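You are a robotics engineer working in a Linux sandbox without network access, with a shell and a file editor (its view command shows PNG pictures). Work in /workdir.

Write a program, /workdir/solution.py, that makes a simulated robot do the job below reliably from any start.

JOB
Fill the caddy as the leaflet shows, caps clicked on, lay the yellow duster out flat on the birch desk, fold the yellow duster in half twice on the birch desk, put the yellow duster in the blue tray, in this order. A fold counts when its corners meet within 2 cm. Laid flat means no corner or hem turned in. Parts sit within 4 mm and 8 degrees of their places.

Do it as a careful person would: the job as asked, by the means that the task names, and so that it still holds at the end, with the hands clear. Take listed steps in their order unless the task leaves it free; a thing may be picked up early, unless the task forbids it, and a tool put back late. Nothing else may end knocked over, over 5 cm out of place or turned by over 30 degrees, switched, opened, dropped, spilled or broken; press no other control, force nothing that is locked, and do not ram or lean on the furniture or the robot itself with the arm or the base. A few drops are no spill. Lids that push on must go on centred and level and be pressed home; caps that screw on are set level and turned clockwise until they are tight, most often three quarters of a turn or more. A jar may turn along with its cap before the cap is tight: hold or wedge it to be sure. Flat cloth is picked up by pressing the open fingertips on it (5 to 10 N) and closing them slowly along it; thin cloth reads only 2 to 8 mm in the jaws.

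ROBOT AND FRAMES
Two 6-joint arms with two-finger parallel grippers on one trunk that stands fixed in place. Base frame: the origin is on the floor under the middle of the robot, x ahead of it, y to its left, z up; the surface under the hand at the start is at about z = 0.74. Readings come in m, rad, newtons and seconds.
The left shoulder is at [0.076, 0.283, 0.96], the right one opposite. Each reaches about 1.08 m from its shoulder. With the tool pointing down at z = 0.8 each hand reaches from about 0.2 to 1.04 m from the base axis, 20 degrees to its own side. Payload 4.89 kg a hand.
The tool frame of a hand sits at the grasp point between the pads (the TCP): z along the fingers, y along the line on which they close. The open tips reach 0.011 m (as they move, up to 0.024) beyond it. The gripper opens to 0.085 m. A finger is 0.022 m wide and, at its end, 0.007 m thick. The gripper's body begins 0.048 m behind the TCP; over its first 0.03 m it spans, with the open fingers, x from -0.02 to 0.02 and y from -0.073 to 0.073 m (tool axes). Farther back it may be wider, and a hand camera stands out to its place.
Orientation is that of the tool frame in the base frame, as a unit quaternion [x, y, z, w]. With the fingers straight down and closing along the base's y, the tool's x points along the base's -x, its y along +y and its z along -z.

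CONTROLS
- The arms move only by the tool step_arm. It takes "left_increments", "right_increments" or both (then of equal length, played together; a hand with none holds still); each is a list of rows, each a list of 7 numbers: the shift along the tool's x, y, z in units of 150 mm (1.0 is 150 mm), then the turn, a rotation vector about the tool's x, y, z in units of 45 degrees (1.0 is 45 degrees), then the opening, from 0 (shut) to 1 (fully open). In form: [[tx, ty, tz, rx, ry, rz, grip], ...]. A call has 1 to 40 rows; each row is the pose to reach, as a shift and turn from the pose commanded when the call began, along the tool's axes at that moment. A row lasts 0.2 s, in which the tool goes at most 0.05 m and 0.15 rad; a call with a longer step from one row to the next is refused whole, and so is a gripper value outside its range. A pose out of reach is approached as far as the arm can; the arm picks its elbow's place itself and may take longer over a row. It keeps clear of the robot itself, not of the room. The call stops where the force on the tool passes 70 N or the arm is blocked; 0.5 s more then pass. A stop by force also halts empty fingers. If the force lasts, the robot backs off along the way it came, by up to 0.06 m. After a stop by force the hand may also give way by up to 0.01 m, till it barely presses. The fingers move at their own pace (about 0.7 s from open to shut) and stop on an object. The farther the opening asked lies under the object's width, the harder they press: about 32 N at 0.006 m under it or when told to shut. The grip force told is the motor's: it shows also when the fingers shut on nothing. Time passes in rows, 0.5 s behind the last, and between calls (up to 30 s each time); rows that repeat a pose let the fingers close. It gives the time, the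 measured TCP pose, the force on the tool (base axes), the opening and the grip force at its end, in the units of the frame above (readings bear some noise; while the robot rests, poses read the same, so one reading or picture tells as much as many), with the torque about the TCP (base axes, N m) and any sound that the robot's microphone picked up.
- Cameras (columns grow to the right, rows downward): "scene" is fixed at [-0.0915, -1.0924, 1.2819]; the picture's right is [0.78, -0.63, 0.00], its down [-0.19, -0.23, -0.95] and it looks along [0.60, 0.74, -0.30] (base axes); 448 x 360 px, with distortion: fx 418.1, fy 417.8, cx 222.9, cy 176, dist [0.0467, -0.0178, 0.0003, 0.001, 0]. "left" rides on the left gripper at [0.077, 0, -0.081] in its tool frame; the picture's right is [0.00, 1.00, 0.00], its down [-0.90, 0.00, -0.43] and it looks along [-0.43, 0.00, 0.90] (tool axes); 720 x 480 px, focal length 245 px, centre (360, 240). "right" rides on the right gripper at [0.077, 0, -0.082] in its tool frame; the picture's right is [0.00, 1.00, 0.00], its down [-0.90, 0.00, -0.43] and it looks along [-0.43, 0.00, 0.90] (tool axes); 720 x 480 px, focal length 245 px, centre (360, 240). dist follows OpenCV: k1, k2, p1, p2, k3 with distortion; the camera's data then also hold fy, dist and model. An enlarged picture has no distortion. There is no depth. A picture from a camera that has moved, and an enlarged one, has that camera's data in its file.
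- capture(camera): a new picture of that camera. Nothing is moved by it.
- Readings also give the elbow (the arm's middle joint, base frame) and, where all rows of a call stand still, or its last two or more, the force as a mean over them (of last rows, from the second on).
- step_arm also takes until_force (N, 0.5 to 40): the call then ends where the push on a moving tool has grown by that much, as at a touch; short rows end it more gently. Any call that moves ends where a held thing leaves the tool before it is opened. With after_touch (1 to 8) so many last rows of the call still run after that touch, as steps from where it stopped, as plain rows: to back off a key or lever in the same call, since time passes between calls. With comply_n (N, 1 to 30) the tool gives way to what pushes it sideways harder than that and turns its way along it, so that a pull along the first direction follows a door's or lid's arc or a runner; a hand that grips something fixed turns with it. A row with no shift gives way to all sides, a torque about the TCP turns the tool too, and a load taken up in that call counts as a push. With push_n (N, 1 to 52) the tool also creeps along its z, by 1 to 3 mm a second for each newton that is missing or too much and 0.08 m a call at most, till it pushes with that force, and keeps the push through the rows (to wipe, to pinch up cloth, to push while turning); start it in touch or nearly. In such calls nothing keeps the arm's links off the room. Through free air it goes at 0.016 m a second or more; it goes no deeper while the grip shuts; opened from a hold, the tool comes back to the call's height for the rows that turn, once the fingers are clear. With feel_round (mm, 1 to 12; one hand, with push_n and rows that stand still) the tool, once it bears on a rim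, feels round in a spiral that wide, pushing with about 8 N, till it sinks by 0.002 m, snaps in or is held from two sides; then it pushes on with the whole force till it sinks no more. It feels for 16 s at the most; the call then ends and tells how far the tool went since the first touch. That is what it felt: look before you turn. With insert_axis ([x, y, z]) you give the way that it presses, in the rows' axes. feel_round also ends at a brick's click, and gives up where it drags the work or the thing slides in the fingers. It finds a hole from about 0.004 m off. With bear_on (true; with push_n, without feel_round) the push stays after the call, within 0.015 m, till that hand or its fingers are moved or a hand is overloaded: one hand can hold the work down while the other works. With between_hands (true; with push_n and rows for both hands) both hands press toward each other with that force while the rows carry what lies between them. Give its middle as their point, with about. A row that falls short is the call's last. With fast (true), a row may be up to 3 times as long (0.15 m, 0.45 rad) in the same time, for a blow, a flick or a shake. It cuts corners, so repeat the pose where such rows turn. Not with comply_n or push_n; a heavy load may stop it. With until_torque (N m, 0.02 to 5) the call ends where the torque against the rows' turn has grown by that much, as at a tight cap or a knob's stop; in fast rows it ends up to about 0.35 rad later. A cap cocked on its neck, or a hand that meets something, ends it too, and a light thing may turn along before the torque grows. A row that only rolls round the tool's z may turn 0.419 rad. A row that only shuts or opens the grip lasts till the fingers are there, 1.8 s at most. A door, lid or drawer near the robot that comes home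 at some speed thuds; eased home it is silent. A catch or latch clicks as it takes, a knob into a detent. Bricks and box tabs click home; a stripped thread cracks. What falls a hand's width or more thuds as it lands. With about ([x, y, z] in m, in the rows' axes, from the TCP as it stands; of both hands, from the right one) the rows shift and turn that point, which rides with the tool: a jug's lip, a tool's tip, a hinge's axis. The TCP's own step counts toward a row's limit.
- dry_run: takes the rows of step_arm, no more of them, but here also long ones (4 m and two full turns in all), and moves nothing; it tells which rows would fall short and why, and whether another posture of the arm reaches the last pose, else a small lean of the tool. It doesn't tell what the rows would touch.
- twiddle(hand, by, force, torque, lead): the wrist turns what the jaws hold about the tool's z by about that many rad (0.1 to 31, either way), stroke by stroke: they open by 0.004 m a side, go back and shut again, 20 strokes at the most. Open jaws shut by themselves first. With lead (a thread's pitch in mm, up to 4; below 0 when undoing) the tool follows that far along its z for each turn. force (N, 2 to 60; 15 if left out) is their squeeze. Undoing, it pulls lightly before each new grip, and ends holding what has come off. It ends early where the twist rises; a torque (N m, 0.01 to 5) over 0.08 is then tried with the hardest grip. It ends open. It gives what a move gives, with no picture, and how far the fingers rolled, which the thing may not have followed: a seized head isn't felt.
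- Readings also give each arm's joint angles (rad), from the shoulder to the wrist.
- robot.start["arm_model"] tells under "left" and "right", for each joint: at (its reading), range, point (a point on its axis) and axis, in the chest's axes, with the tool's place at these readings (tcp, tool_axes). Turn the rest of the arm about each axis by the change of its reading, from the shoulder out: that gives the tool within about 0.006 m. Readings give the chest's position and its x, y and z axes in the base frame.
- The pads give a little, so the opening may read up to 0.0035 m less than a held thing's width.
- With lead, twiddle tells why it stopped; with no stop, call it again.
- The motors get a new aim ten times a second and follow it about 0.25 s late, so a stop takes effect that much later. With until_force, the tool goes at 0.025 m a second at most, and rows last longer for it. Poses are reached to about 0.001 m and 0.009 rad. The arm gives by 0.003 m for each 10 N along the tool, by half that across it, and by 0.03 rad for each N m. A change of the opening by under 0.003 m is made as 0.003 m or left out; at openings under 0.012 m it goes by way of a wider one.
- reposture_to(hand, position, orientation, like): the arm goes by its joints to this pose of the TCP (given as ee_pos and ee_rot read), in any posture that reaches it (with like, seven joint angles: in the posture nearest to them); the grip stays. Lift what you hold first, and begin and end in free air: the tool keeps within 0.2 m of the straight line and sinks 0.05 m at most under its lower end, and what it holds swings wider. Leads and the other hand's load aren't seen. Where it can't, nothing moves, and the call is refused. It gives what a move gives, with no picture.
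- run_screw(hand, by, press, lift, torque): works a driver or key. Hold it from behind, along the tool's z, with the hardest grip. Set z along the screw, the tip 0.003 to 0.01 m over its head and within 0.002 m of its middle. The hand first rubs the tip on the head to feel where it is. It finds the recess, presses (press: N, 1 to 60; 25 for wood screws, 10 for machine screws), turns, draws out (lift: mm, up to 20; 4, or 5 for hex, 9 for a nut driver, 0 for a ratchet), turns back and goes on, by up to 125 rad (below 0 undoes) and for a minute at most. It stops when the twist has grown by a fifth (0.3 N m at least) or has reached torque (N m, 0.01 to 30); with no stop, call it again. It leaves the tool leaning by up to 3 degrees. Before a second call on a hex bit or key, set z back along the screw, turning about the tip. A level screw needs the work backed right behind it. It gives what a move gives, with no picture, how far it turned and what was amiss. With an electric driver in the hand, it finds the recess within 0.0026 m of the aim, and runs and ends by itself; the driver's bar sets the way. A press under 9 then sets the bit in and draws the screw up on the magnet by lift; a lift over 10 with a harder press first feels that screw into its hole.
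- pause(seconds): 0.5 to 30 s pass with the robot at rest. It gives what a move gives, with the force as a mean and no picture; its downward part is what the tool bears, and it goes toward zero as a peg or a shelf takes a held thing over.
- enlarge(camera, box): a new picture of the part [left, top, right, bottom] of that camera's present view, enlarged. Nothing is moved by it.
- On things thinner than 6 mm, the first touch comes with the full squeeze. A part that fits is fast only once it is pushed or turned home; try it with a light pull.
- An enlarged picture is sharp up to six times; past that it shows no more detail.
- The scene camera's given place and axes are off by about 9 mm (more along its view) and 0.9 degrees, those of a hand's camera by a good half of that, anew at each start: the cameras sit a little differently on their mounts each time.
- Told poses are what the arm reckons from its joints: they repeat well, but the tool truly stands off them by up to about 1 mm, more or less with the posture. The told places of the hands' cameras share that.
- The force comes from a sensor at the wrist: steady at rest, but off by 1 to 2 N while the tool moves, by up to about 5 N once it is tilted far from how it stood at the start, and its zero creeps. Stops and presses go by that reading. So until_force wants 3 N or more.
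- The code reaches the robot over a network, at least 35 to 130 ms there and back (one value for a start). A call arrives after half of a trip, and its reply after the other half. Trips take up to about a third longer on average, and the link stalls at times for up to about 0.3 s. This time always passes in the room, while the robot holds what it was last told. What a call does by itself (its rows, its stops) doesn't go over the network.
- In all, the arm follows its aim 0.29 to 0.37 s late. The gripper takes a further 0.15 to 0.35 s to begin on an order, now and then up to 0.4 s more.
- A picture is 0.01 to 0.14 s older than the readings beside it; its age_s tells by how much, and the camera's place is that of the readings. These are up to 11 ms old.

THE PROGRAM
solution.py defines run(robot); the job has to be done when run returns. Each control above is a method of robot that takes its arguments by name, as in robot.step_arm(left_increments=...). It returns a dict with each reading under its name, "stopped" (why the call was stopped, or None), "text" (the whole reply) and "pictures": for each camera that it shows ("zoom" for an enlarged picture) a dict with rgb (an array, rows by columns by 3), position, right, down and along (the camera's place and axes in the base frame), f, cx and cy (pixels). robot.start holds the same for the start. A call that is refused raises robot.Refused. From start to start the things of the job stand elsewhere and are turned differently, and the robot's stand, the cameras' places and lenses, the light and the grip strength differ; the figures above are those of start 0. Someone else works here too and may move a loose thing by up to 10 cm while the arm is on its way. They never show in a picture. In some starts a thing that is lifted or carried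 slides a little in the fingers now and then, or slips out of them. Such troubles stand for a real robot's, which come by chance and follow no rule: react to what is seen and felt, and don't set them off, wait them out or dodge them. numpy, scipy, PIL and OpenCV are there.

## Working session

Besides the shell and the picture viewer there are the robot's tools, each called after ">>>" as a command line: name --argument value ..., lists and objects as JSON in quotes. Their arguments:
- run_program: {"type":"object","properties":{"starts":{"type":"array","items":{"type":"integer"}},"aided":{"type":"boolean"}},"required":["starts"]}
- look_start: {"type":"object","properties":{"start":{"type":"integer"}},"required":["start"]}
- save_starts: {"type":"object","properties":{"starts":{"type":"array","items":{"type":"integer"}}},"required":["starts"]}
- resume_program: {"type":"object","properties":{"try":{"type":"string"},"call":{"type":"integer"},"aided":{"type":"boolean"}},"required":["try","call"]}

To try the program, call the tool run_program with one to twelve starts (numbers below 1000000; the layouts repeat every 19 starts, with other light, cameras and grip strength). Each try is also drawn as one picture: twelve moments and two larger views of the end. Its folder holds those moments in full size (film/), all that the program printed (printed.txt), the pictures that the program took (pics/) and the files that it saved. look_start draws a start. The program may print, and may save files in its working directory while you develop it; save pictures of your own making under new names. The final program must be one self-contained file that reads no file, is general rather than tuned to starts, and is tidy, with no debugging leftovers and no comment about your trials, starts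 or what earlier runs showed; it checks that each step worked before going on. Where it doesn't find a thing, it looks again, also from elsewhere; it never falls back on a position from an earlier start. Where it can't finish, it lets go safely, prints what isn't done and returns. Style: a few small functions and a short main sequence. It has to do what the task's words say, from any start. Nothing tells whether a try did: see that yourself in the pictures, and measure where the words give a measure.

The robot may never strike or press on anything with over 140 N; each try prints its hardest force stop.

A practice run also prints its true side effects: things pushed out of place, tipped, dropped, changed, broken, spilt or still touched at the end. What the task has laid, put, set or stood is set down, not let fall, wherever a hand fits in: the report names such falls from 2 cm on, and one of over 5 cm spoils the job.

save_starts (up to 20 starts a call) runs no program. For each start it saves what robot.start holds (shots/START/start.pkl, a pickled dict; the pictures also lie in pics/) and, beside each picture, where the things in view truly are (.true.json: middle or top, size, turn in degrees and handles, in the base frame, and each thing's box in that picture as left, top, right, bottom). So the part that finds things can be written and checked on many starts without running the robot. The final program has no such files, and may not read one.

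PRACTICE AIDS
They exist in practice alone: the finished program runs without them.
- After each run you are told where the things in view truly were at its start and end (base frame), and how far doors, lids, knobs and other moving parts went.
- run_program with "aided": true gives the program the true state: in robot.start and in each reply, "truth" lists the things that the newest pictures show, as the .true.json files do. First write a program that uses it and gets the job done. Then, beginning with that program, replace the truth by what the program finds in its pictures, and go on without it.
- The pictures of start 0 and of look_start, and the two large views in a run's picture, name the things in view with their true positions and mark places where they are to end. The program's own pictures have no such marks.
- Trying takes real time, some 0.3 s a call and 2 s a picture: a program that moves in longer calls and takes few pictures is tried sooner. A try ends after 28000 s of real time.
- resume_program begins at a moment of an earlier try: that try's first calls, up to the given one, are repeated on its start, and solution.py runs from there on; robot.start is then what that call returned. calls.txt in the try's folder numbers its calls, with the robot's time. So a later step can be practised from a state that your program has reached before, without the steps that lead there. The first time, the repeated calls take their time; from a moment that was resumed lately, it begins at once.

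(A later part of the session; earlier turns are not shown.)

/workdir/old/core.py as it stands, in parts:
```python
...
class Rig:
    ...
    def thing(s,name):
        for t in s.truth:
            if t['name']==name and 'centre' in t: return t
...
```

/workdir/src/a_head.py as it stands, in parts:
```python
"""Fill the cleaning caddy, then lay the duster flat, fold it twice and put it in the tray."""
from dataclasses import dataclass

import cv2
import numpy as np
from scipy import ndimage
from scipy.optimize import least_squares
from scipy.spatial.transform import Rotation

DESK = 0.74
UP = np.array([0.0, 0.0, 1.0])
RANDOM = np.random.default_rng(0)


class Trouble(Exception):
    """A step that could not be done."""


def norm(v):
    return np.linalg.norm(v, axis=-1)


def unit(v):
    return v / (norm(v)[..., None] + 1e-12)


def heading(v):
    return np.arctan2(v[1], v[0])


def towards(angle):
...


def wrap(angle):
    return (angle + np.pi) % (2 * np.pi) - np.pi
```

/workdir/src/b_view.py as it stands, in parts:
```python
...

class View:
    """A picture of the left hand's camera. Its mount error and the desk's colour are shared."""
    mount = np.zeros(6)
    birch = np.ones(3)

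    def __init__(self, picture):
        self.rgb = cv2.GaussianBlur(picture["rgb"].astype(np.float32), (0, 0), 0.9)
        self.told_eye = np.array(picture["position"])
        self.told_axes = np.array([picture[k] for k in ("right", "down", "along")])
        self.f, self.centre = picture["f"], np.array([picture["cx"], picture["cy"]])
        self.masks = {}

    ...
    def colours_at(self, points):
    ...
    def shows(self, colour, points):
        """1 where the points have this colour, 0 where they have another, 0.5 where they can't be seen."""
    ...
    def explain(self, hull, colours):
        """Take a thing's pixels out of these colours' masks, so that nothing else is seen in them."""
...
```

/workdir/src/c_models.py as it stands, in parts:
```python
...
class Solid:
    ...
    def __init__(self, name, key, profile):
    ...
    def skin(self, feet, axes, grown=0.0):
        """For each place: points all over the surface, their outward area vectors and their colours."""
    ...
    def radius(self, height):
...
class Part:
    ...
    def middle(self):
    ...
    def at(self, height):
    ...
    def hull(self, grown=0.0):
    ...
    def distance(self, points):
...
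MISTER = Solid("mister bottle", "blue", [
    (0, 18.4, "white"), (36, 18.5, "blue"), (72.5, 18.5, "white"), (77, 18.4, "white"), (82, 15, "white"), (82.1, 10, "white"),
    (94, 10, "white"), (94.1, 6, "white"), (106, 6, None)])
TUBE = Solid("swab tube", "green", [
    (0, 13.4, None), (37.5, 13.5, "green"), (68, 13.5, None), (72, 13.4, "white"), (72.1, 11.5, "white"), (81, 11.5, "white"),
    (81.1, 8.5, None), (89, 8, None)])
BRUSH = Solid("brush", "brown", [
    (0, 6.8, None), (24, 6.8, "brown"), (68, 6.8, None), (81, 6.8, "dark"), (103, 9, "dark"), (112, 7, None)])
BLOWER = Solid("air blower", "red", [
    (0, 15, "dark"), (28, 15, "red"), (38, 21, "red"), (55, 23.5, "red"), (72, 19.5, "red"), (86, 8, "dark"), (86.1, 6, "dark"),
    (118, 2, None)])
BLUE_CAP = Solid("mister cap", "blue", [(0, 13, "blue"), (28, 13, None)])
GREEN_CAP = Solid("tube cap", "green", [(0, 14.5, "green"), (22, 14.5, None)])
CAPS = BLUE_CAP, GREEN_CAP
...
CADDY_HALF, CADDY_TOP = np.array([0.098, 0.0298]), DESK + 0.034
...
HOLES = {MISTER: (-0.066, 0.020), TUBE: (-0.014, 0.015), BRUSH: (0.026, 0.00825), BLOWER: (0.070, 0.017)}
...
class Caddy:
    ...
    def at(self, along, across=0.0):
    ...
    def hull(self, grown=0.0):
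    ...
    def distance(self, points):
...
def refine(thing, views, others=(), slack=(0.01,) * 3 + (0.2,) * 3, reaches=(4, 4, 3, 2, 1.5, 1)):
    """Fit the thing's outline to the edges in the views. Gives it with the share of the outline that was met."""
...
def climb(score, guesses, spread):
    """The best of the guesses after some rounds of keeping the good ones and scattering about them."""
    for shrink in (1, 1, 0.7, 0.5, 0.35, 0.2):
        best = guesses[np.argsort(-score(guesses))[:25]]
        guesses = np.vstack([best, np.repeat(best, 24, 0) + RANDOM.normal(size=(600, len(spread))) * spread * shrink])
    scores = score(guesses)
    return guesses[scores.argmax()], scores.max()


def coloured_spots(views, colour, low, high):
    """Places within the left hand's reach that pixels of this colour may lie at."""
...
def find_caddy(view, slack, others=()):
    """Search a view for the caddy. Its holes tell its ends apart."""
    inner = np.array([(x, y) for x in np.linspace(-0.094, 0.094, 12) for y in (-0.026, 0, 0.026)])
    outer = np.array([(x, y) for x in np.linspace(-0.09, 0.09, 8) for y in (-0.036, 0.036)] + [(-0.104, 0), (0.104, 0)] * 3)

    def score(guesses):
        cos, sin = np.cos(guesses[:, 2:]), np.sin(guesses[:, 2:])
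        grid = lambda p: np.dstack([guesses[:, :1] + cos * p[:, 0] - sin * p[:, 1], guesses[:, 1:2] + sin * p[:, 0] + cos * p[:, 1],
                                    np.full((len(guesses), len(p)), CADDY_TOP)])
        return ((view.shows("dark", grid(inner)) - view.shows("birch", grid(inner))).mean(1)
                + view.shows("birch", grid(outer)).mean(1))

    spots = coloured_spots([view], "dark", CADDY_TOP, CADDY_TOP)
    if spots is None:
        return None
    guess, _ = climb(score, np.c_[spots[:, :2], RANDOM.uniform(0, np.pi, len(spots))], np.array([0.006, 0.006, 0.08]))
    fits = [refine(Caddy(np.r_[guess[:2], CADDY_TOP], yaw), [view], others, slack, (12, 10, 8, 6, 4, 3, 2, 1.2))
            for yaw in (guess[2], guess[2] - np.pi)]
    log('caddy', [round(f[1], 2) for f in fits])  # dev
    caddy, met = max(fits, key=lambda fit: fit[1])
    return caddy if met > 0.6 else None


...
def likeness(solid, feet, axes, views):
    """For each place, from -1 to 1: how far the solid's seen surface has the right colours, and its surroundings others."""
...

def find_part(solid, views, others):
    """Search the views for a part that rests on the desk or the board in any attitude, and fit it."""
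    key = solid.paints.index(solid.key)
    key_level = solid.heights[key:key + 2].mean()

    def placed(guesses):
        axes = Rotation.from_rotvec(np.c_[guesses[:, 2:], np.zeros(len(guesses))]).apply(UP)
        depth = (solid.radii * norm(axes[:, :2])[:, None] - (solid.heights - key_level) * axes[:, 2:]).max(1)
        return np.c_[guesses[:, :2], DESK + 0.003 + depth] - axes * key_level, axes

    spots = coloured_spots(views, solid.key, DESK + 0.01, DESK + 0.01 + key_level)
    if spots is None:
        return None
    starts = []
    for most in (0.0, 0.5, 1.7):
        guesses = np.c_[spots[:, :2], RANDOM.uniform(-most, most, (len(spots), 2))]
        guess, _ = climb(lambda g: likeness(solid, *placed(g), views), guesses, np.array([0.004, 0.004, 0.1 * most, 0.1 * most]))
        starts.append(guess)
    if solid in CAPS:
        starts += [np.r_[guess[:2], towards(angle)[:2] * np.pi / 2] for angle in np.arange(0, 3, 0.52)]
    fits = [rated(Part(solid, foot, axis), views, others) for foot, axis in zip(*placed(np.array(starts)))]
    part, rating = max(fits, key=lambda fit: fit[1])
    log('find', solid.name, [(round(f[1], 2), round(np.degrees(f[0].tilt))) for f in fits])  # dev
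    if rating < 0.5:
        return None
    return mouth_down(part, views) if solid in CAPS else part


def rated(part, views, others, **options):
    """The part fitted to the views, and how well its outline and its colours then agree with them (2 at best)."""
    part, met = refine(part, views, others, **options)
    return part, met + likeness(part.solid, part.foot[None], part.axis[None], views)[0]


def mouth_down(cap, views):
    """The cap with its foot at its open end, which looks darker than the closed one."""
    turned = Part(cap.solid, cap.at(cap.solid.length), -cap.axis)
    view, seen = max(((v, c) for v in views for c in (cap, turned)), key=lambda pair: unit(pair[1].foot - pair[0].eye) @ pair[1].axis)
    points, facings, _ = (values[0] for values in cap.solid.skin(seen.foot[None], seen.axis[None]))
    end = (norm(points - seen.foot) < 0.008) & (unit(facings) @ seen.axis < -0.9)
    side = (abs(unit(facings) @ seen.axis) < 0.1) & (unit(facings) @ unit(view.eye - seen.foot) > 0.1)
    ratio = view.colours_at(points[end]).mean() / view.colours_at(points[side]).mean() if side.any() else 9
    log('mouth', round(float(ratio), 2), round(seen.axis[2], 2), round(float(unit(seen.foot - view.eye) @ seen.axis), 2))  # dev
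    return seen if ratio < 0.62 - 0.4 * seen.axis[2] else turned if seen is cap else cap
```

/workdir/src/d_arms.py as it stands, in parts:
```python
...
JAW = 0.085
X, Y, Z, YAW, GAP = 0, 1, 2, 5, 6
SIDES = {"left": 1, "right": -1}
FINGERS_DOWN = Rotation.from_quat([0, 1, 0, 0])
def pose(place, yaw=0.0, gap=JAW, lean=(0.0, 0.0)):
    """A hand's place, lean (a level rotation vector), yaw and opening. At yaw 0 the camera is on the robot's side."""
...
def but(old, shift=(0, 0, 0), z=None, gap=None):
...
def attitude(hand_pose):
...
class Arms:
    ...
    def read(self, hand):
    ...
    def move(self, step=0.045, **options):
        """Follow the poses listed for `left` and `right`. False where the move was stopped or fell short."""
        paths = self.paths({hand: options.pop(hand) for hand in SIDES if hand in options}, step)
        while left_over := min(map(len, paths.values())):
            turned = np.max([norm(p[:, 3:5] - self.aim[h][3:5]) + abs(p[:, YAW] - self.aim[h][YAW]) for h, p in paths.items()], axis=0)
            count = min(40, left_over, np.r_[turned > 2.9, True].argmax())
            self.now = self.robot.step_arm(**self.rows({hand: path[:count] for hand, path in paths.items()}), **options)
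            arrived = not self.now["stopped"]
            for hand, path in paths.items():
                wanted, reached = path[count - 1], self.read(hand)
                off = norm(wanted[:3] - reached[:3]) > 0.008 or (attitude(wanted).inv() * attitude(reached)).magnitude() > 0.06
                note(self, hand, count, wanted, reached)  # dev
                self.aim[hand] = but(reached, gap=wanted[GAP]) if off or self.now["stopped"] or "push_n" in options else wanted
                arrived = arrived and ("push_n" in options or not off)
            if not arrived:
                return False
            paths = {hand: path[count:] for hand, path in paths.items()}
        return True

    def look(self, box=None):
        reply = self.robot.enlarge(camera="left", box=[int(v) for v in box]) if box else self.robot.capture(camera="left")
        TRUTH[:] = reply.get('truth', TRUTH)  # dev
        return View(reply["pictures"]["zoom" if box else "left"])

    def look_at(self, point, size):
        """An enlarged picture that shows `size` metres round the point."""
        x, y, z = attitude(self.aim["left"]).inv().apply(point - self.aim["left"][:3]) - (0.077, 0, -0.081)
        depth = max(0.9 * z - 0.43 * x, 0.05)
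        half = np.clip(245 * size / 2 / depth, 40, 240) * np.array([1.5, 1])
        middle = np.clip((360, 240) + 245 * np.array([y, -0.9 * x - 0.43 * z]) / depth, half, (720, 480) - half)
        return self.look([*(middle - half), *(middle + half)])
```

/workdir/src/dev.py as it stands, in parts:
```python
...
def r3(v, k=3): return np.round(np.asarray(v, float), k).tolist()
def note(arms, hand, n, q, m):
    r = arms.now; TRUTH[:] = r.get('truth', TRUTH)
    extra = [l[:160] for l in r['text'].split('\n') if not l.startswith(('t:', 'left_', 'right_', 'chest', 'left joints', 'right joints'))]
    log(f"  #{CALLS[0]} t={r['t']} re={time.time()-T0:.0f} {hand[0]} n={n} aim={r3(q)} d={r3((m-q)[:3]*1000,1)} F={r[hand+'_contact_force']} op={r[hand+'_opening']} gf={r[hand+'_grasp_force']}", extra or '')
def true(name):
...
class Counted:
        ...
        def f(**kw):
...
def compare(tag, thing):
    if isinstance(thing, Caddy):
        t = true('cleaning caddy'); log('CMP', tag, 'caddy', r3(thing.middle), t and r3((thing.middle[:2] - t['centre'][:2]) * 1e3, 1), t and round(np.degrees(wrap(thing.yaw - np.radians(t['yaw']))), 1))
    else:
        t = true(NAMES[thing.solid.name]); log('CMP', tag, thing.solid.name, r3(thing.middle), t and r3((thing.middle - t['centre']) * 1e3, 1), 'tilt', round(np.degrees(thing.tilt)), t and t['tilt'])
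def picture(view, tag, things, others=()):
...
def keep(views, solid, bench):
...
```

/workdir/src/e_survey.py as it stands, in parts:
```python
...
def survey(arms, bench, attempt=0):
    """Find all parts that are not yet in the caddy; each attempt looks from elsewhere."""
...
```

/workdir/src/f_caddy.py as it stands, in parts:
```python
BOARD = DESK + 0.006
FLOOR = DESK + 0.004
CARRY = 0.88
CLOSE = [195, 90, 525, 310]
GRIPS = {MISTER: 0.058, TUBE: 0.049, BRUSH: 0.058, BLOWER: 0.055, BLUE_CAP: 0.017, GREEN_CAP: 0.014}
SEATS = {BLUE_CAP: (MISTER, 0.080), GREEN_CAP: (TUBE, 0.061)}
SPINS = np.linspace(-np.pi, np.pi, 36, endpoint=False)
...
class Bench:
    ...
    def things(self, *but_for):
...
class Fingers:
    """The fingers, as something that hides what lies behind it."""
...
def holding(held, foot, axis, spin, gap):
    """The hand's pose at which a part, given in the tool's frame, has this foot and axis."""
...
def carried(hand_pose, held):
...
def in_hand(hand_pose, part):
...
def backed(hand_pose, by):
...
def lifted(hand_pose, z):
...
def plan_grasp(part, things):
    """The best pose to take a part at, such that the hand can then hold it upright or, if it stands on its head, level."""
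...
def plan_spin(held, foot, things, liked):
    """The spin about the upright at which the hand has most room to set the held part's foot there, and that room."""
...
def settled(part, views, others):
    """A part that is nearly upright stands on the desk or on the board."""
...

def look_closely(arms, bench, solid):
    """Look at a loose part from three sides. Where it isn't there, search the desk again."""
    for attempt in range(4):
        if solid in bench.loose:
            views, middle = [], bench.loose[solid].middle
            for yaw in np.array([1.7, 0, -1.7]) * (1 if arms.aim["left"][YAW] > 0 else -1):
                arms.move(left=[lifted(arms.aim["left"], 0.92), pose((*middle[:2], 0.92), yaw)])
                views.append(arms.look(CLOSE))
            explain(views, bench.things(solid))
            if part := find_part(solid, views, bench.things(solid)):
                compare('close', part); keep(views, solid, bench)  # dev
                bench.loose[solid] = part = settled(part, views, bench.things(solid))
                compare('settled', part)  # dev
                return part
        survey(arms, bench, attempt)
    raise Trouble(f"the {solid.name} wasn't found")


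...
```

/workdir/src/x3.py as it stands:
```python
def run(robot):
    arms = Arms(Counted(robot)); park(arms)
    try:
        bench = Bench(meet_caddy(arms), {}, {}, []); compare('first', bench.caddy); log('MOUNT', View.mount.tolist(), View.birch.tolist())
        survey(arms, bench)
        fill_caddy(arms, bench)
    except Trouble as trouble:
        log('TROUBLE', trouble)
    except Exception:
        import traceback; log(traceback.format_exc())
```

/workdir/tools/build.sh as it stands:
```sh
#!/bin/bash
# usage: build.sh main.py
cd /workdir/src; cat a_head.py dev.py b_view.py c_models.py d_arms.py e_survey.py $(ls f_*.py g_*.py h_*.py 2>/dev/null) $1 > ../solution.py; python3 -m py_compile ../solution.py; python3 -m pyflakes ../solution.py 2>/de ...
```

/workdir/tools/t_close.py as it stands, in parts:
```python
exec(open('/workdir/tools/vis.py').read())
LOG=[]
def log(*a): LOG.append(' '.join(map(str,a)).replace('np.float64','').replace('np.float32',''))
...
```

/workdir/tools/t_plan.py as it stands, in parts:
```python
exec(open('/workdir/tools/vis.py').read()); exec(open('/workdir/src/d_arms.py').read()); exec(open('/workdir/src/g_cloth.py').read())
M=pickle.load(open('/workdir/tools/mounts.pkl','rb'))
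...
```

```bash
cd /workdir; python3 - <<'E'
s=open('src/c_models.py').read()
a=s.index('def find_part'); b=s.index('def rated'); c=s.index('def mouth_down')
s=s[:a]+'''def find_part(solid, views, others, expected=None):
    """Search the views for a part that rests on the desk or the board in any attitude, and fit it."""
    key = solid.paints.index(solid.key)
    key_level = solid.heights[key:key + 2].mean()

    def placed(guesses):
        axes = Rotation.from_rotvec(np.c_[guesses[:, 2:], np.zeros(len(guesses))]).apply(UP)
        depth = (solid.radii * norm(axes[:, :2])[:, None] - (solid.heights - key_level) * axes[:, 2:]).max(1)
        return np.c_[guesses[:, :2], DESK + 0.003 + depth] - axes * key_level, axes

    spots = coloured_spots(views, solid.key, DESK + 0.01, DESK + 0.01 + key_level)
    if spots is None:
        return None
    starts = []
    for most in (0.0, 0.5, 1.7):
        guesses = np.c_[spots[:, :2], RANDOM.uniform(-most, most, (len(spots), 2))]
        starts.append(climb(lambda g: likeness(solid, *placed(g), views), guesses, np.array([0.004, 0.004, 0.1 * most, 0.1 * most])))
    lying = [towards(angle)[:2] * np.pi / 2 for angle in np.arange(0, 3, 0.52)] if solid in CAPS else [-starts[-1][2:]]
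    starts += [np.r_[starts[-1][:2], tipped] for tipped in lying]
    parts = [Part(solid, foot, axis) for foot, axis in zip(*placed(np.array(starts)))] + [expected] * bool(expected)
    fits = [rated(part, views, others) for part in parts]
    part, rating = max(fits, key=lambda fit: fit[1])
    log('find', solid.name, [(round(f[1], 2), round(np.degrees(f[0].tilt))) for f in fits])  # dev
    if rating < 0.8:
        return None
    return mouth_down(part, views) if solid in CAPS else part


'''+s[b:c]+'''def mouth_down(cap, views):
    """The cap with its foot at its open end, which looks darker than the closed one."""
    def brightness(cap):
        view = max(views, key=lambda view: unit(cap.foot - view.eye) @ cap.axis)
        (points,), (facings,), _ = cap.solid.skin(cap.foot[None], cap.axis[None])
        facings, sight = unit(facings), unit(view.eye - cap.foot)
        end, side = norm(points - cap.foot) < 0.008, (abs(facings @ cap.axis) < 0.1) & (facings @ sight > 0.1)
        if -sight @ cap.axis < 0.15 or not side.any():
            return 0.65
        return view.colours_at(points[end]).mean() / view.colours_at(points[side]).mean() / (0.85 - 0.6 * cap.axis[Z])

    log('mouth', r3([brightness(cap), brightness(Part(cap.solid, cap.at(cap.solid.length), -cap.axis))], 2))  # dev
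    return min(cap, Part(cap.solid, cap.at(cap.solid.length), -cap.axis), key=brightness)


'''
s=s.replace('''    scores = score(guesses)
    return guesses[scores.argmax()], scores.max()''','''    return guesses[score(guesses).argmax()]''').replace("guess, _ = climb(score","guess = climb(score")
open('src/c_models.py','w').write(s)

s=open('src/a_head.py').read()
s=s.replace("RANDOM =","X, Y, Z, YAW, GAP = 0, 1, 2, 5, 6\nRANDOM =")
open('src/a_head.py','w').write(s)

s=open('src/d_arms.py').read()
s=s.replace("X, Y, Z, YAW, GAP = 0, 1, 2, 5, 6\n","")
a=s.index("                wanted, reached = path"); b=s.index("            if not arrived:")
s=s[:a]+'''                wanted, reached = path[count - 1], but(self.read(hand), gap=path[count - 1][GAP])
                reached[YAW] = wanted[YAW] + wrap(reached[YAW] - wanted[YAW])
                off = max(norm((reached - wanted)[:3]), 0.13 * norm((reached - wanted)[3:]))
                note(self, hand, count, wanted, reached)  # dev
                self.aim[hand] = reached if off > 0.0015 else (wanted + reached) / 2
                arrived = arrived and ("push_n" in options or off < 0.012)
'''+s[b:]
s=s.replace('''        return View(reply["pictures"]["zoom" if box else "left"])''','''        return View(reply["pictures"]["zoom" if box else "left"], reply["left_ee_pos"], Rotation.from_quat(reply["left_ee_rot"]))''')
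s=s.replace("- (0.077, 0, -0.081)","- CAMERA")
open('src/d_arms.py','w').write(s)

s=open('src/b_view.py').read()
s=s.replace('''class View:''','''CAMERA = np.array([0.077, 0, -0.081])


class View:''').replace("def __init__(self, picture):","def __init__(self, picture, place, turn):").replace('np.array(picture["position"])','place + turn.apply(CAMERA)')
open('src/b_view.py','w').write(s)

s=open('tools/vis.py').read()
s=s.replace("NAMES=","""_i=View.__init__
def _init(self,p,place=None,turn=None):
    _i(self,p,np.array(p['position'])-CAMERA,Rotation.identity())
View.__init__=_init
NAMES=""",1)
open('tools/vis.py','w').write(s)

s=open('src/dev.py').read()
s=s.replace("t and r3((thing.middle - t['centre']) * 1e3, 1)","t and r3(((thing.at(0.0405) if thing.solid is TUBE else thing.middle) - t['centre']) * 1e3, 1)").replace("l[:160]","l[:100]").replace("'left joints', 'right joints'","'left joints', 'right joints', 'stopped in'").replace("extra or '')","extra or '', ('STOP ' + r['stopped'][:70]) if r['stopped'] else '')")
open('src/dev.py','w').write(s)

s=open('src/f_caddy.py').read()
a=s.index('def look_closely')
s=s[:a]+'''def walk_round(arms, middle, z, size):
    """Three views of what lies at `middle`, from all round."""
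    views = []
    for yaw in np.array([2.0, 0, -2.0]) * (1 if arms.aim["left"][YAW] > 0 else -1):
        arms.move(left=[lifted(arms.aim["left"], z), pose(np.r_[middle[:2], z] - 0.02 * towards(yaw), yaw)])
        views.append(arms.look_at(middle, size))
    return views


def look_closely(arms, bench, solid):
    """Look at a loose part from near by. Where it isn't there, search the desk again."""
    for attempt in range(5):
        if expected := bench.loose.get(solid):
            views = walk_round(arms, expected.middle, 0.92, 0.2)
            explain(views, bench.things(solid))
            if part := find_part(solid, views, bench.things(solid), expected):
                compare('close', part); keep(views, solid, bench)  # dev
                bench.loose[solid] = settled(part, views, bench.things(solid))
                compare('settled', bench.loose[solid])  # dev
                return bench.loose[solid]
        survey(arms, bench, attempt % 4)
    raise Trouble(f"the {solid.name} wasn't found")


def take(arms, bench, part):
    """Grasp a part and lift it. Gives it in the tool's frame, or None."""
    solid, grasp = part.solid, plan_grasp(part, bench.things(part.solid))
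    if grasp is None:
        raise Trouble(f"there is no room to take the {solid.name}")
    over = backed(grasp, solid.length - GRIPS[solid] + 0.045)
    arms.move(left=[lifted(arms.aim["left"], 0.92), lifted(over, 0.92), over, over])
    seen, rating = rated(part, [arms.look_at(part.middle, 0.15)], bench.things(solid), reaches=(2, 1))
    log('still', round(rating, 2), r3((seen.middle - part.middle) * 1e3, 1))  # dev
    if rating < 0.7:
        return None
    if not arms.move(left=[grasp], step=0.005, until_force=5):
        arms.move(left=[backed(arms.aim["left"], 0.004)])
    here = arms.aim["left"]
    if norm(here[:3] - grasp[:3]) < 0.009:
        arms.move(left=[but(here, gap=2 * solid.radius(GRIPS[solid]) + 0.004), but(here, gap=0.0), but(here, gap=0.0)])
        held = in_hand(arms.read("left"), part)
        if grips(arms, solid):
            arms.move(left=[but(here, 0.03 * UP, gap=0.0)], step=0.012)
            del bench.loose[solid]
            return Part(solid, held.foot * (1, 0, 1), unit(held.axis * (1, 0, 1)))
    arms.move(left=[but(here, gap=grasp[GAP]), but(here, gap=grasp[GAP]), over])
    return None


def grips(arms, solid):
    return arms.now["left_opening"] > 0.8 * solid.radius(GRIPS[solid])


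def carry(arms, held, goal):
    """Carry the held part to high over the goal. False if it was lost on the way."""
    start = arms.aim["left"]
    height = max(p[Z] + CARRY - carried(p, held).hull()[:, Z].min() for p in (start, goal))
    arms.move(left=[lifted(start, height), lifted(goal, height), lifted(goal, height)], step=0.035)
    return grips(arms, held.solid)


def lower(arms, goal, early):
    """Sink to the goal, the last part slowly and only till a touch. Gives the height that is left."""
    arms.move(left=[but(goal, early * UP)] * 2, step=0.02)
    arms.move(left=[but(goal, -0.004 * UP)], step=0.003, until_force=4)
    return arms.aim["left"][Z] - goal[Z]


def release(arms, solid):
    opened = but(arms.aim["left"], gap=2 * solid.radii.max() + 0.012)
    away = backed(opened, solid.length - GRIPS[solid] + 0.03)
    arms.move(left=[opened, opened, away, lifted(away, 0.92)], step=0.03)


def free_spot(bench, held):
    """A bare place on the desk where the held part can be stood, and the hand's pose for it."""
    spots = np.stack(np.meshgrid(np.arange(0.5, 0.76, 0.02), np.arange(0.1, 0.7, 0.02), [DESK]), -1).reshape(-1, 3)
    ring = spots[:, None] + np.array([0.035 * towards(angle) for angle in SPINS[::4]] + [np.zeros(3)])
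    bare = np.max([view.shows("birch", ring) for view in bench.views], axis=0).min(1) == 1
    distances = np.min([thing.distance(spots + 0.02 * UP) for thing in bench.things()], axis=0)
    worths = np.minimum(distances, 0.1) - 0.1 * norm(spots - bench.caddy.middle) - ~bare
    for foot in spots[np.argsort(-worths)[:10]]:
        spin, worth = plan_spin(held, foot, bench.things(), 0.0)
        if worth > 0:
            break
    return holding(held, foot, UP, spin, 0.0)


def stand_up(arms, bench, held):
    """Stand the held part on the desk. One that is held on its head is laid on its side."""
    goal = free_spot(bench, held)
    log('spot', r3(goal))  # dev
    if carry(arms, held, goal):
        lower(arms, but(goal, -0.004 * UP), 0.03)
        bench.loose[held.solid] = carried(arms.aim["left"], held)
        release(arms, held.solid)


def home(bench, solid):
    """Where the part's foot belongs, and how deep that is under the rim that it has to pass."""
    if solid in SEATS:
        owner, seat, rim = SEATS[solid]
        return bench.placed[owner].at(seat), rim - seat
    return np.r_[bench.caddy.at(HOLES[solid][0])[:2], FLOOR], CADDY_TOP - FLOOR


def track_caddy(bench, views, hiding=()):
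    """Fit the caddy anew; what stands in it goes with it."""
    old, others = bench.caddy, [*bench.placed.values(), *bench.loose.values(), *hiding]
    new, met = refine(old, views, others, (0.01, 0.01, 0, 0, 0, 0.1), (5, 4, 3, 2, 1.2, 0.8))
    compare(f'tracked {met:.2f}', new)  # dev
    if met < 0.7:
        new = find_caddy(views[-1], (0.02, 0.02, 0, 0, 0, 0.2), hiding) or old
    turn = Rotation.from_rotvec(UP * (new.yaw - old.yaw))
    if norm(new.hull() - old.hull()).max() > 0.002:
        bench.placed = {s: Part(s, new.middle + turn.apply(p.foot - old.middle), turn.apply(p.axis)) for s, p in bench.placed.items()}
    bench.caddy = new


def fit_in(arms, bench, held):
    """Put the held part into its hole or, if it is a cap, press it on till it snaps. False if it is still in the hand."""
    solid = held.solid
    spin, _ = plan_spin(held, home(bench, solid)[0], bench.things(), bench.caddy.yaw + np.pi)
    if not carry(arms, held, holding(held, home(bench, solid)[0], UP, spin, 0.0)):
        return True
    here = arms.read("left")
    track_caddy(bench, [view := arms.look_at(bench.caddy.middle, 0.3)], [Fingers(here), carried(here, held)])
    compare('reckoned', carried(here, held)); picture(view, 'hover', [bench.caddy, carried(here, held)], [Fingers(here)])  # dev
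    foot, depth = home(bench, solid)
    goal = holding(held, foot, UP, spin, 0.0)
    arms.move(left=[lifted(goal, here[Z])])
    short = lower(arms, goal, depth + 0.02)
    log('SHORT', solid.name, round(1000 * short, 1))  # dev
    down = attitude(goal).inv().apply(-UP).tolist()
    if short > depth - 0.002:
        arms.move(left=[arms.aim["left"]] * 3, push_n=10, feel_round=4, insert_axis=down)
        short = arms.aim["left"][Z] - goal[Z]
        log('SHORT', solid.name, round(1000 * short, 1))  # dev
    if short > depth - 0.002:
        return False
    if solid in SEATS:
        arms.move(left=[but(arms.aim["left"], z=goal[Z] - 0.012)], step=0.002, until_force=25)
        log('SHORT', solid.name, round(1000 * (arms.aim['left'][Z] - goal[Z]), 1))  # dev
    bench.placed[solid] = Part(solid, foot, UP)
    release(arms, solid)
    return True


def check_caddy(arms, bench):
    """Look at the caddy from all round. What doesn't sit in its place counts as loose again."""
    views = walk_round(arms, bench.caddy.middle + 0.04 * UP, 0.95, 0.22)
    track_caddy(bench, views)
    for solid in [solid for solid in ORDER if solid in bench.placed]:
        part, rating = rated(bench.placed[solid], views, bench.things(solid), slack=(0.004,) * 3 + (0.05,) * 3)
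        compare(f'placed {rating:.2f} {r3((part.foot - home(bench, solid)[0]) * 1e3, 1)}', part)  # dev
        bench.placed[solid] = part
    picture(views[1], 'check', bench.things()); keep(views, MISTER, bench)  # dev


def fill_caddy(arms, bench):
    for attempt in range(14):
        in_the_way = [solid for solid, part in bench.loose.items() if bench.caddy.distance(part.hull()).min() < 0.01]
        waiting = [solid for solid in ORDER if solid not in bench.placed]
        if not waiting:
            return
        part = look_closely(arms, bench, (in_the_way + waiting)[0])
        if held := take(arms, bench, part):
            if part.tilt > 0.5 or part.solid is not waiting[0] or not fit_in(arms, bench, held):
                stand_up(arms, bench, held)
            check_caddy(arms, bench)
    raise Trouble("the caddy couldn't be filled")


'''
s=s.replace("SEATS = {BLUE_CAP: (MISTER, 0.080), GREEN_CAP: (TUBE, 0.061)}","SEATS = {BLUE_CAP: (MISTER, 0.082, 0.094), GREEN_CAP: (TUBE, 0.072, 0.081)}\nORDER = MISTER, TUBE, BLUE_CAP, GREEN_CAP, BRUSH, BLOWER").replace("FLOOR = DESK + 0.004","FLOOR = DESK + 0.005").replace("TUBE: 0.049","TUBE: 0.055").replace("CLOSE = [195, 90, 525, 310]\n","")
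open('src/f_caddy.py','w').write(s)
E
python3 tools/t_close.py '016_start[68]' | grep -v "brush\|blower"; tools/build.sh x3.py
cat > tools/brief.sh <<'E'
#!/bin/bash
# brief.sh RUN pattern starts...
r=$1; pat=$2; shift; shift
for s in "$@"; do echo "== $s"; grep -E "$pat" /workdir/runs/${r}_start$s/log.txt | sed -E 's/\[0\.[0-9]*, -?0\.[0-9]*, 0\.[0-9]*\] \[/[/; s/CMP //; s/, /,/g; s/mister bottle/M/; s/swab tube/T/; s/mister cap/bc/; s/tube cap/gc/; s/air blower/Bl/; s/^  #([0-9]+) .*(heard[^]]*).*/#\1 \2/' | cut -c1-${W:-110} | paste -sd'|'; done
E
chmod +x tools/brief.sh
```

```text
016_start6/v00.pkl [-1.5 -0.4 -1. ] 90 90 1.7 mister bottle [((-0.13), 3), ((0.38), 42), ((1.68), 90), ((1.03), 89)]
016_start6/v02.pkl [-1.2 -0.4 -0.6] 90 90 0.8 swab tube [((0.53), 2), ((0.57), 7), ((1.39), 88), ((1.7), 90)]
016_start6/v04.pkl [-1.7 -0.  -0.8] 0 0 1.7 mister bottle [((1.14), 0), ((1.14), 0), ((1.14), 0), ((1.14), 0)]
016_start6/v07.pkl [-1.6 -0.4 -0.4] 0 0 0.8 swab tube [((1.53), 0), ((1.53), 0), ((1.51), 0), ((1.53), 0)]Traceback (most recent call last):
  File "/workdir/tools/t_close.py", line 11, in <module>
    p=find_part(so,V,[]); L=so.length if so is not TUBE else 0.081
  File "<string>", line 410, in find_part
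  File "<string>", line 430, in mouth_down
NameError: name 'r3' is not defined
```

```bash
cd /workdir; echo "def r3(v, k=3): return np.round(np.asarray(v, float), k).tolist()" >> tools/vis.py; python3 tools/t_close.py '016_start[68]' | grep  "cap" | sed 's/\[((.*)\]//'
```

```text
016_start6/v10.pkl [-1.1 -0.1 -1.9] 1 0 0.8 mister cap  mouth [0.65, 0.94]
016_start6/v11.pkl [-1.5 -0.7 -0.6] 1 0 0.8 mister cap  mouth [0.65, 0.99]
016_start6/v14.pkl [-1.4 -0.1 -0.6] 2 0 0.8 tube cap  mouth [0.65, 1.02]
016_start8/v06.pkl [-1.4 -0.7  0.3] 88 89 0.7 mister cap  mouth [0.89, 0.49]
016_start8/v09.pkl [-1.7 -0.3 -0.7] 18 15 0.8 tube cap  mouth [0.65, 1.02]
```

>>> run_program --starts '[7,0,5,8]' --aided true

```text
start 7: the program ran to its end; ended at 4 s after 3 calls; force stops 0; side effects: none; picture: runs/017_start7/film.png
truly, at the start (base frame, m): cleaning caddy middle [0.778, 0.483, 0.757], turned 82.0 degrees; mister bottle middle [0.633, 0.352, 0.799], turned -88.0 degrees; swab tube middle [0.588, 0.4, 0.786], turned -148.0 degrees; dusting brush middle [0.631, 0.418, 0.802], turned -88.0 degrees; air blower middle [0.508, 0.354, 0.805], turned 151.0 degrees; mister cap middle [0.603, 0.48, 0.76], turned -17.0 degrees; tube cap middle [0.528, 0.459, 0.757], turned -33.0 degrees; yellow duster middle [0.747, 0.082, 0.762], its own corners [[0.686, 0.077, 0.754], [0.657, 0.131, 0.747], [0.818, 0.032, 0.758], [0.862, -0.002, 0.742]], 20% lying open; birch desk top [0.849, 0.087, 0.74], turned 90.0 degrees; blue tray top [0.677, -0.312, 0.744], turned -98.0 degrees; bottle board middle [0.583, 0.416, 0.754], turned -88.0 degrees; blue tray middle [0.677, -0.312, 0.754], turned -98.0 degrees; caddy leaflet middle [1.058, 0.318, 0.873], turned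 -106.0 degrees
truly, at the end (base frame, m): cleaning caddy middle [0.778, 0.483, 0.757], turned 82.0 degrees; mister bottle middle [0.633, 0.352, 0.799], turned -88.0 degrees; swab tube middle [0.588, 0.4, 0.786], turned -148.0 degrees; dusting brush middle [0.631, 0.418, 0.802], turned -88.0 degrees; air blower middle [0.508, 0.354, 0.805], turned 151.0 degrees; mister cap middle [0.603, 0.48, 0.76], turned -17.0 degrees; tube cap middle [0.528, 0.459, 0.757], turned -33.0 degrees; yellow duster middle [0.747, 0.082, 0.762], its own corners [[0.686, 0.077, 0.754], [0.657, 0.131, 0.747], [0.818, 0.032, 0.758], [0.862, -0.002, 0.742]], 20% lying open; birch desk top [0.849, 0.087, 0.74], turned 90.0 degrees; blue tray top [0.677, -0.312, 0.744], turned -98.0 degrees; blue tray middle [0.677, -0.312, 0.754], turned -98.0 degrees; bottle board middle [0.583, 0.416, 0.754], turned -88.0 degrees

start 0: the program ran to its end; ended at 4 s after 3 calls; force stops 0; side effects: none; picture: runs/017_start0/film.png
truly, at the start (base frame, m): cleaning caddy middle [0.747, 0.487, 0.757], turned -83.0 degrees; mister bottle middle [0.485, 0.463, 0.799], turned -169.0 degrees; swab tube middle [0.562, 0.533, 0.786], turned -172.0 degrees; dusting brush middle [0.597, 0.462, 0.802], turned -90.0 degrees; air blower middle [0.691, 0.528, 0.784], turned 111.0 degrees; mister cap middle [0.477, 0.529, 0.76], turned -55.0 degrees; tube cap middle [0.458, 0.399, 0.755], turned -103.0 degrees; yellow duster middle [0.721, 0.159, 0.758], its own corners [[0.677, 0.141, 0.741], [0.635, 0.211, 0.764], [0.811, 0.152, 0.744], [0.834, 0.077, 0.742]], 21% lying open; blue tray top [0.586, -0.22, 0.744], turned -91.0 degrees; blue tray middle [0.586, -0.22, 0.754],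 turned -91.0 degrees; bottle board middle [0.549, 0.462, 0.754], turned -90.0 degrees
truly, at the end (base frame, m): cleaning caddy middle [0.747, 0.487, 0.757], turned -83.0 degrees; mister bottle middle [0.485, 0.463, 0.799], turned -169.0 degrees; swab tube middle [0.562, 0.533, 0.786], turned -172.0 degrees; dusting brush middle [0.597, 0.462, 0.802], turned -90.0 degrees; air blower middle [0.691, 0.528, 0.784], turned 111.0 degrees; mister cap middle [0.477, 0.529, 0.76], turned -55.0 degrees; tube cap middle [0.458, 0.399, 0.755], turned -103.0 degrees; yellow duster middle [0.721, 0.159, 0.758], its own corners [[0.677, 0.141, 0.741], [0.635, 0.211, 0.764], [0.811, 0.152, 0.744], [0.834, 0.077, 0.742]], 21% lying open; birch desk top [0.799, 0.137, 0.74], turned 90.0 degrees; blue tray top [0.586, -0.22, 0.744], turned -91.0 degrees; blue tray middle [0.586, -0.22, 0.754], turned -91.0 degrees; bottle board middle [0.549, 0.462, 0.754], turned -90.0 degrees

start 5: the program ran to its end; ended at 4 s after 3 calls; force stops 0; side effects: none; picture: runs/017_start5/film.png
truly, at the start (base frame, m): cleaning caddy middle [0.732, 0.457, 0.757], turned -76.0 degrees; mister bottle middle [0.69, 0.358, 0.773], turned 84.0 degrees; swab tube middle [0.544, 0.493, 0.786], turned 141.0 degrees; dusting brush middle [0.591, 0.414, 0.802], turned -90.0 degrees; air blower middle [0.56, 0.24, 0.763], turned -173.0 degrees; mister cap middle [0.452, 0.513, 0.757], turned -88.0 degrees; tube cap middle [0.484, 0.444, 0.757], turned 83.0 degrees; yellow duster middle [0.704, 0.097, 0.758], its own corners [[0.645, 0.079, 0.743], [0.601, 0.154, 0.75], [0.784, 0.167, 0.741], [0.769, 0.007, 0.742]], 25% lying open; birch desk top [0.799, 0.087, 0.74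], turned 90.0 degrees; blue tray top [0.563, -0.268, 0.744], turned -97.0 degrees; blue tray middle [0.563, -0.268, 0.754], turned -97.0 degrees; bottle board middle [0.543, 0.414, 0.754], turned -90.0 degrees; caddy leaflet middle [0.981, 0.31, 0.873], turned -103.0 degrees
truly, at the end (base frame, m): cleaning caddy middle [0.732, 0.457, 0.757], turned -76.0 degrees; mister bottle middle [0.69, 0.358, 0.773], turned 84.0 degrees; swab tube middle [0.544, 0.493, 0.786], turned 141.0 degrees; dusting brush middle [0.591, 0.414, 0.802], turned -90.0 degrees; air blower middle [0.56, 0.24, 0.763], turned -173.0 degrees; mister cap middle [0.452, 0.513, 0.757], turned -88.0 degrees; tube cap middle [0.484, 0.444, 0.757], turned 83.0 degrees; yellow duster middle [0.704, 0.097, 0.758], its own corners [[0.645, 0.079, 0.743], [0.601, 0.154, 0.75], [0.784, 0.167, 0.741], [0.769, 0.007, 0.742]], 25% lying open; birch desk top [0.799, 0.087, 0.74], turned 90.0 degrees; blue tray top [0.563, -0.268, 0.744], turned -97.0 degrees; blue tray middle [0.563, -0.268, 0.754], turned -97.0 degrees; bottle board middle [0.543, 0.414, 0.754], turned -90.0 degrees

start 8: the program ran to its end; ended at 3 s after 3 calls; force stops 0; side effects: none; picture: runs/017_start8/film.png
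truly, at the start (base frame, m): cleaning caddy middle [0.741, 0.424, 0.757], turned -99.0 degrees; mister bottle middle [0.592, 0.502, 0.799], turned -19.0 degrees; swab tube middle [0.555, 0.403, 0.786], turned -135.0 degrees; dusting brush middle [0.597, 0.412, 0.802], turned -90.0 degrees; air blower middle [0.505, 0.346, 0.805], turned -90.0 degrees; mister cap middle [0.481, 0.536, 0.753], turned -14.0 degrees; tube cap middle [0.646, 0.419, 0.754], turned 15.0 degrees; yellow duster middle [0.71, 0.111, 0.757], its own corners [[0.661, 0.079, 0.741], [0.608, 0.144, 0.755], [0.796, 0.129, 0.741], [0.833, 0.045, 0.741]], 27% lying open; birch desk top [0.799, 0.087, 0.74], turned 90.0 degrees; blue tray top [0.625, -0.309, 0.744], turned -80.0 degrees; blue tray middle [0.625, -0.309, 0.754], turned -80.0 degrees; bottle board middle [0.549, 0.412, 0.754], turned -90.0 degrees
truly, at the end (base frame, m): cleaning caddy middle [0.741, 0.424, 0.757], turned -99.0 degrees; mister bottle middle [0.592, 0.502, 0.799], turned -19.0 degrees; swab tube middle [0.555, 0.403, 0.786], turned -135.0 degrees; dusting brush middle [0.597, 0.412, 0.802], turned -90.0 degrees; air blower middle [0.505, 0.346, 0.805], turned -90.0 degrees; mister cap middle [0.481, 0.536, 0.753], turned -14.0 degrees; tube cap middle [0.646, 0.419, 0.754], turned 15.0 degrees; yellow duster middle [0.71, 0.111, 0.757], its own corners [[0.661, 0.079, 0.741], [0.608, 0.144, 0.755], [0.796, 0.129, 0.741], [0.833, 0.045, 0.741]], 27% lying open; birch desk top [0.799, 0.087, 0.74], turned 90.0 degrees; blue tray top [0.625, -0.309, 0.744], turned -80.0 degrees; blue tray middle [0.625, -0.309, 0.754], turned -80.0 degrees; bottle board middle [0.549, 0.412, 0.754], turned -90.0 degrees
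```

```bash
cd /workdir; tail -2 runs/017_start7/log.txt; python3 - <<'E'
s=open('src/d_arms.py').read()
s=s.replace('''        return View(reply["pictures"]["zoom" if box else "left"], reply["left_ee_pos"], Rotation.from_quat(reply["left_ee_rot"]))''','''        log('EYE', r3(1e3 * (np.array(reply['pictures']['zoom' if box else 'left']['position']) - self.read('left')[:3] - attitude(self.read('left')).apply(CAMERA)), 1), r3(self.read('left'), 2))  # dev
        return View(reply["pictures"]["zoom" if box else "left"], self.read("left")[:3], attitude(self.read("left")))''')
open('src/d_arms.py','w').write(s)
E
tools/build.sh x3.py
```

```text
KeyError: 'left_ee_pos'
```

>>> run_program --starts '[7,0,5,8]' --aided true

```text
start 7: the program ran to its end; ended at 342 s after 160 calls; force stops 0; side effects: none; picture: runs/018_start7/film.png
truly, at the start (base frame, m): cleaning caddy middle [0.778, 0.483, 0.757], turned 82.0 degrees; mister bottle middle [0.633, 0.352, 0.799], turned -88.0 degrees; swab tube middle [0.588, 0.4, 0.786], turned -148.0 degrees; dusting brush middle [0.631, 0.418, 0.802], turned -88.0 degrees; air blower middle [0.508, 0.354, 0.805], turned 151.0 degrees; mister cap middle [0.603, 0.48, 0.76], turned -17.0 degrees; tube cap middle [0.528, 0.459, 0.757], turned -33.0 degrees; yellow duster middle [0.747, 0.082, 0.762], its own corners [[0.686, 0.077, 0.754], [0.657, 0.131, 0.747], [0.818, 0.032, 0.758], [0.862, -0.002, 0.742]], 20% lying open; birch desk top [0.849, 0.087, 0.74], turned 90.0 degrees; blue tray top [0.677, -0.312, 0.744], turned -98.0 degrees; bottle board middle [0.583, 0.416, 0.754], turned -88.0 degrees; blue tray middle [0.677, -0.312, 0.754], turned -98.0 degrees; caddy leaflet middle [1.058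, 0.318, 0.873], turned -106.0 degrees
truly, at the end (base frame, m): cleaning caddy middle [0.778, 0.483, 0.757], turned 82.0 degrees; mister bottle middle [0.768, 0.417, 0.798], turned -158.0 degrees; swab tube middle [0.775, 0.468, 0.785], turned 111.0 degrees; dusting brush middle [0.782, 0.509, 0.801], turned 172.0 degrees; air blower middle [0.787, 0.553, 0.804], turned 52.0 degrees; mister cap middle [0.768, 0.417, 0.841], turned -98.0 degrees; tube cap middle [0.775, 0.468, 0.828], turned -134.0 degrees; yellow duster middle [0.747, 0.082, 0.762], its own corners [[0.686, 0.077, 0.754], [0.657, 0.131, 0.747], [0.818, 0.032, 0.758], [0.862, -0.002, 0.742]], 20% lying open; birch desk top [0.849, 0.087, 0.74], turned 90.0 degrees; blue tray top [0.677, -0.312, 0.744], turned -98.0 degrees; bottle board middle [0.583, 0.416, 0.754], turned -88.0 degrees; caddy leaflet middle [1.058, 0.318, 0.873], turned -106.0 degrees; blue tray middle [0.677, -0.312, 0.754], turned -98.0 degrees

start 0: the program ran to its end; ended at 388 s after 181 calls; force stops 0; side effects: none; picture: runs/018_start0/film.png
truly, at the start (base frame, m): cleaning caddy middle [0.747, 0.487, 0.757], turned -83.0 degrees; mister bottle middle [0.485, 0.463, 0.799], turned -169.0 degrees; swab tube middle [0.562, 0.533, 0.786], turned -172.0 degrees; dusting brush middle [0.597, 0.462, 0.802], turned -90.0 degrees; air blower middle [0.691, 0.528, 0.784], turned 111.0 degrees; mister cap middle [0.477, 0.529, 0.76], turned -55.0 degrees; tube cap middle [0.458, 0.399, 0.755], turned -103.0 degrees; yellow duster middle [0.721, 0.159, 0.758], its own corners [[0.677, 0.141, 0.741], [0.635, 0.211, 0.764], [0.811, 0.152, 0.744], [0.834, 0.077, 0.742]], 21% lying open;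 blue tray top [0.586, -0.22, 0.744], turned -91.0 degrees; blue tray middle [0.586, -0.22, 0.754], turned -91.0 degrees; bottle board middle [0.549, 0.462, 0.754], turned -90.0 degrees
truly, at the end (base frame, m): cleaning caddy middle [0.747, 0.487, 0.757], turned -83.0 degrees; mister bottle middle [0.739, 0.554, 0.798], turned -69.0 degrees; swab tube middle [0.744, 0.502, 0.785], turned -69.0 degrees; dusting brush middle [0.749, 0.462, 0.801], turned 10.0 degrees; air blower middle [0.754, 0.418, 0.804], turned -144.0 degrees; mister cap middle [0.739, 0.554, 0.841], turned 45.0 degrees; tube cap middle [0.744, 0.502, 0.828], turned -3.0 degrees; yellow duster middle [0.721, 0.159, 0.758], its own corners [[0.677, 0.141, 0.741], [0.635, 0.211, 0.764], [0.811, 0.152, 0.744], [0.834, 0.077, 0.742]], 21% lying open; birch desk top [0.799, 0.137, 0.74], turned 90.0 degrees; blue tray top [0.586, -0.22, 0.744], turned -91.0 degrees; bottle board middle [0.549, 0.462, 0.754], turned -90.0 degrees; caddy leaflet middle [1.03, 0.411, 0.873], turned -88.0 degrees; blue tray middle [0.586, -0.22, 0.754], turned -91.0 degrees

start 5: the program ran to its end; ended at 456 s after 203 calls; force stops 0; side effects: none; picture: runs/018_start5/film.png
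truly, at the start (base frame, m): cleaning caddy middle [0.732, 0.457, 0.757], turned -76.0 degrees; mister bottle middle [0.69, 0.358, 0.773], turned 84.0 degrees; swab tube middle [0.544, 0.493, 0.786], turned 141.0 degrees; dusting brush middle [0.591, 0.414, 0.802], turned -90.0 degrees; air blower middle [0.56, 0.24, 0.763], turned -173.0 degrees; mister cap middle [0.452, 0.513, 0.757], turned -88.0 degrees; tube cap middle [0.484, 0.444, 0.757], turned 83.0 degrees; yellow duster middle [0.704, 0.097, 0.758], its own corners [[0.645, 0.079, 0.743], [0.601, 0.154, 0.75], [0.784, 0.167, 0.741], [0.769, 0.007, 0.742]], 25% lying open; birch desk top [0.799, 0.087, 0.74], turned 90.0 degrees; blue tray top [0.563, -0.268, 0.744], turned -97.0 degrees; blue tray middle [0.563, -0.268, 0.754], turned -97.0 degrees; bottle board middle [0.543, 0.414, 0.754], turned -90.0 degrees; caddy leaflet middle [0.981, 0.31, 0.873], turned -103.0 degrees
truly, at the end (base frame, m): cleaning caddy middle [0.732, 0.457, 0.757], turned -76.0 degrees; mister bottle middle [0.716, 0.522, 0.798], turned 168.0 degrees; swab tube middle [0.729, 0.471, 0.785], turned -119.0 degrees; dusting brush middle [0.737, 0.432, 0.801], turned 10.0 degrees; air blower middle [0.75, 0.39, 0.804], turned -31.0 degrees; mister cap middle [0.716, 0.522, 0.841], turned 42.0 degrees; tube cap middle [0.729, 0.471, 0.828], turned 178.0 degrees; yellow duster middle [0.704, 0.097, 0.758], its own corners [[0.645, 0.079, 0.743], [0.601, 0.154, 0.75], [0.784, 0.167, 0.741], [0.769, 0.007, 0.742]], 25% lying open; birch desk top [0.799, 0.087, 0.74], turned 90.0 degrees; blue tray top [0.563, -0.268, 0.744], turned -97.0 degrees; bottle board middle [0.543, 0.414, 0.754], turned -90.0 degrees; caddy leaflet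 middle [0.981, 0.31, 0.873], turned -103.0 degrees; blue tray middle [0.563, -0.268, 0.754], turned -97.0 degrees

start 8: the program ran to its end; ended at 373 s after 181 calls; force stops 0; side effects: none; picture: runs/018_start8/film.png
truly, at the start (base frame, m): cleaning caddy middle [0.741, 0.424, 0.757], turned -99.0 degrees; mister bottle middle [0.592, 0.502, 0.799], turned -19.0 degrees; swab tube middle [0.555, 0.403, 0.786], turned -135.0 degrees; dusting brush middle [0.597, 0.412, 0.802], turned -90.0 degrees; air blower middle [0.505, 0.346, 0.805], turned -90.0 degrees; mister cap middle [0.481, 0.536, 0.753], turned -14.0 degrees; tube cap middle [0.646, 0.419, 0.754], turned 15.0 degrees; yellow duster middle [0.71, 0.111, 0.757], its own corners [[0.661, 0.079, 0.741], [0.608, 0.144, 0.755], [0.796, 0.129, 0.741], [0.833, 0.045, 0.741]], 27% lying open; birch desk top [0.799, 0.087, 0.74], turned 90.0 degrees; blue tray top [0.625, -0.309, 0.744], turned -80.0 degrees; blue tray middle [0.625, -0.309, 0.754], turned -80.0 degrees; bottle board middle [0.549, 0.412, 0.754], turned -90.0 degrees
truly, at the end (base frame, m): cleaning caddy middle [0.741, 0.424, 0.757], turned -99.0 degrees; mister bottle middle [0.752, 0.49, 0.798], turned 61.0 degrees; swab tube middle [0.744, 0.439, 0.785], turned -56.0 degrees; dusting brush middle [0.736, 0.398, 0.801], turned -10.0 degrees; air blower middle [0.731, 0.355, 0.804], turned -10.0 degrees; mister cap middle [0.752, 0.49, 0.841], turned -81.0 degrees; tube cap middle [0.744, 0.439, 0.828], turned 114.0 degrees; yellow duster middle [0.71, 0.111, 0.757], its own corners [[0.661, 0.079, 0.741], [0.608, 0.144, 0.755], [0.796, 0.129, 0.741], [0.833, 0.045, 0.741]], 27% lying open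; birch desk top [0.799, 0.087, 0.74], turned 90.0 degrees; blue tray top [0.625, -0.309, 0.744], turned -80.0 degrees; caddy leaflet middle [0.995, 0.35, 0.873], turned -76.0 degrees; bottle board middle [0.549, 0.412, 0.754], turned -90.0 degrees; blue tray middle [0.625, -0.309, 0.754], turned -80.0 degrees
```

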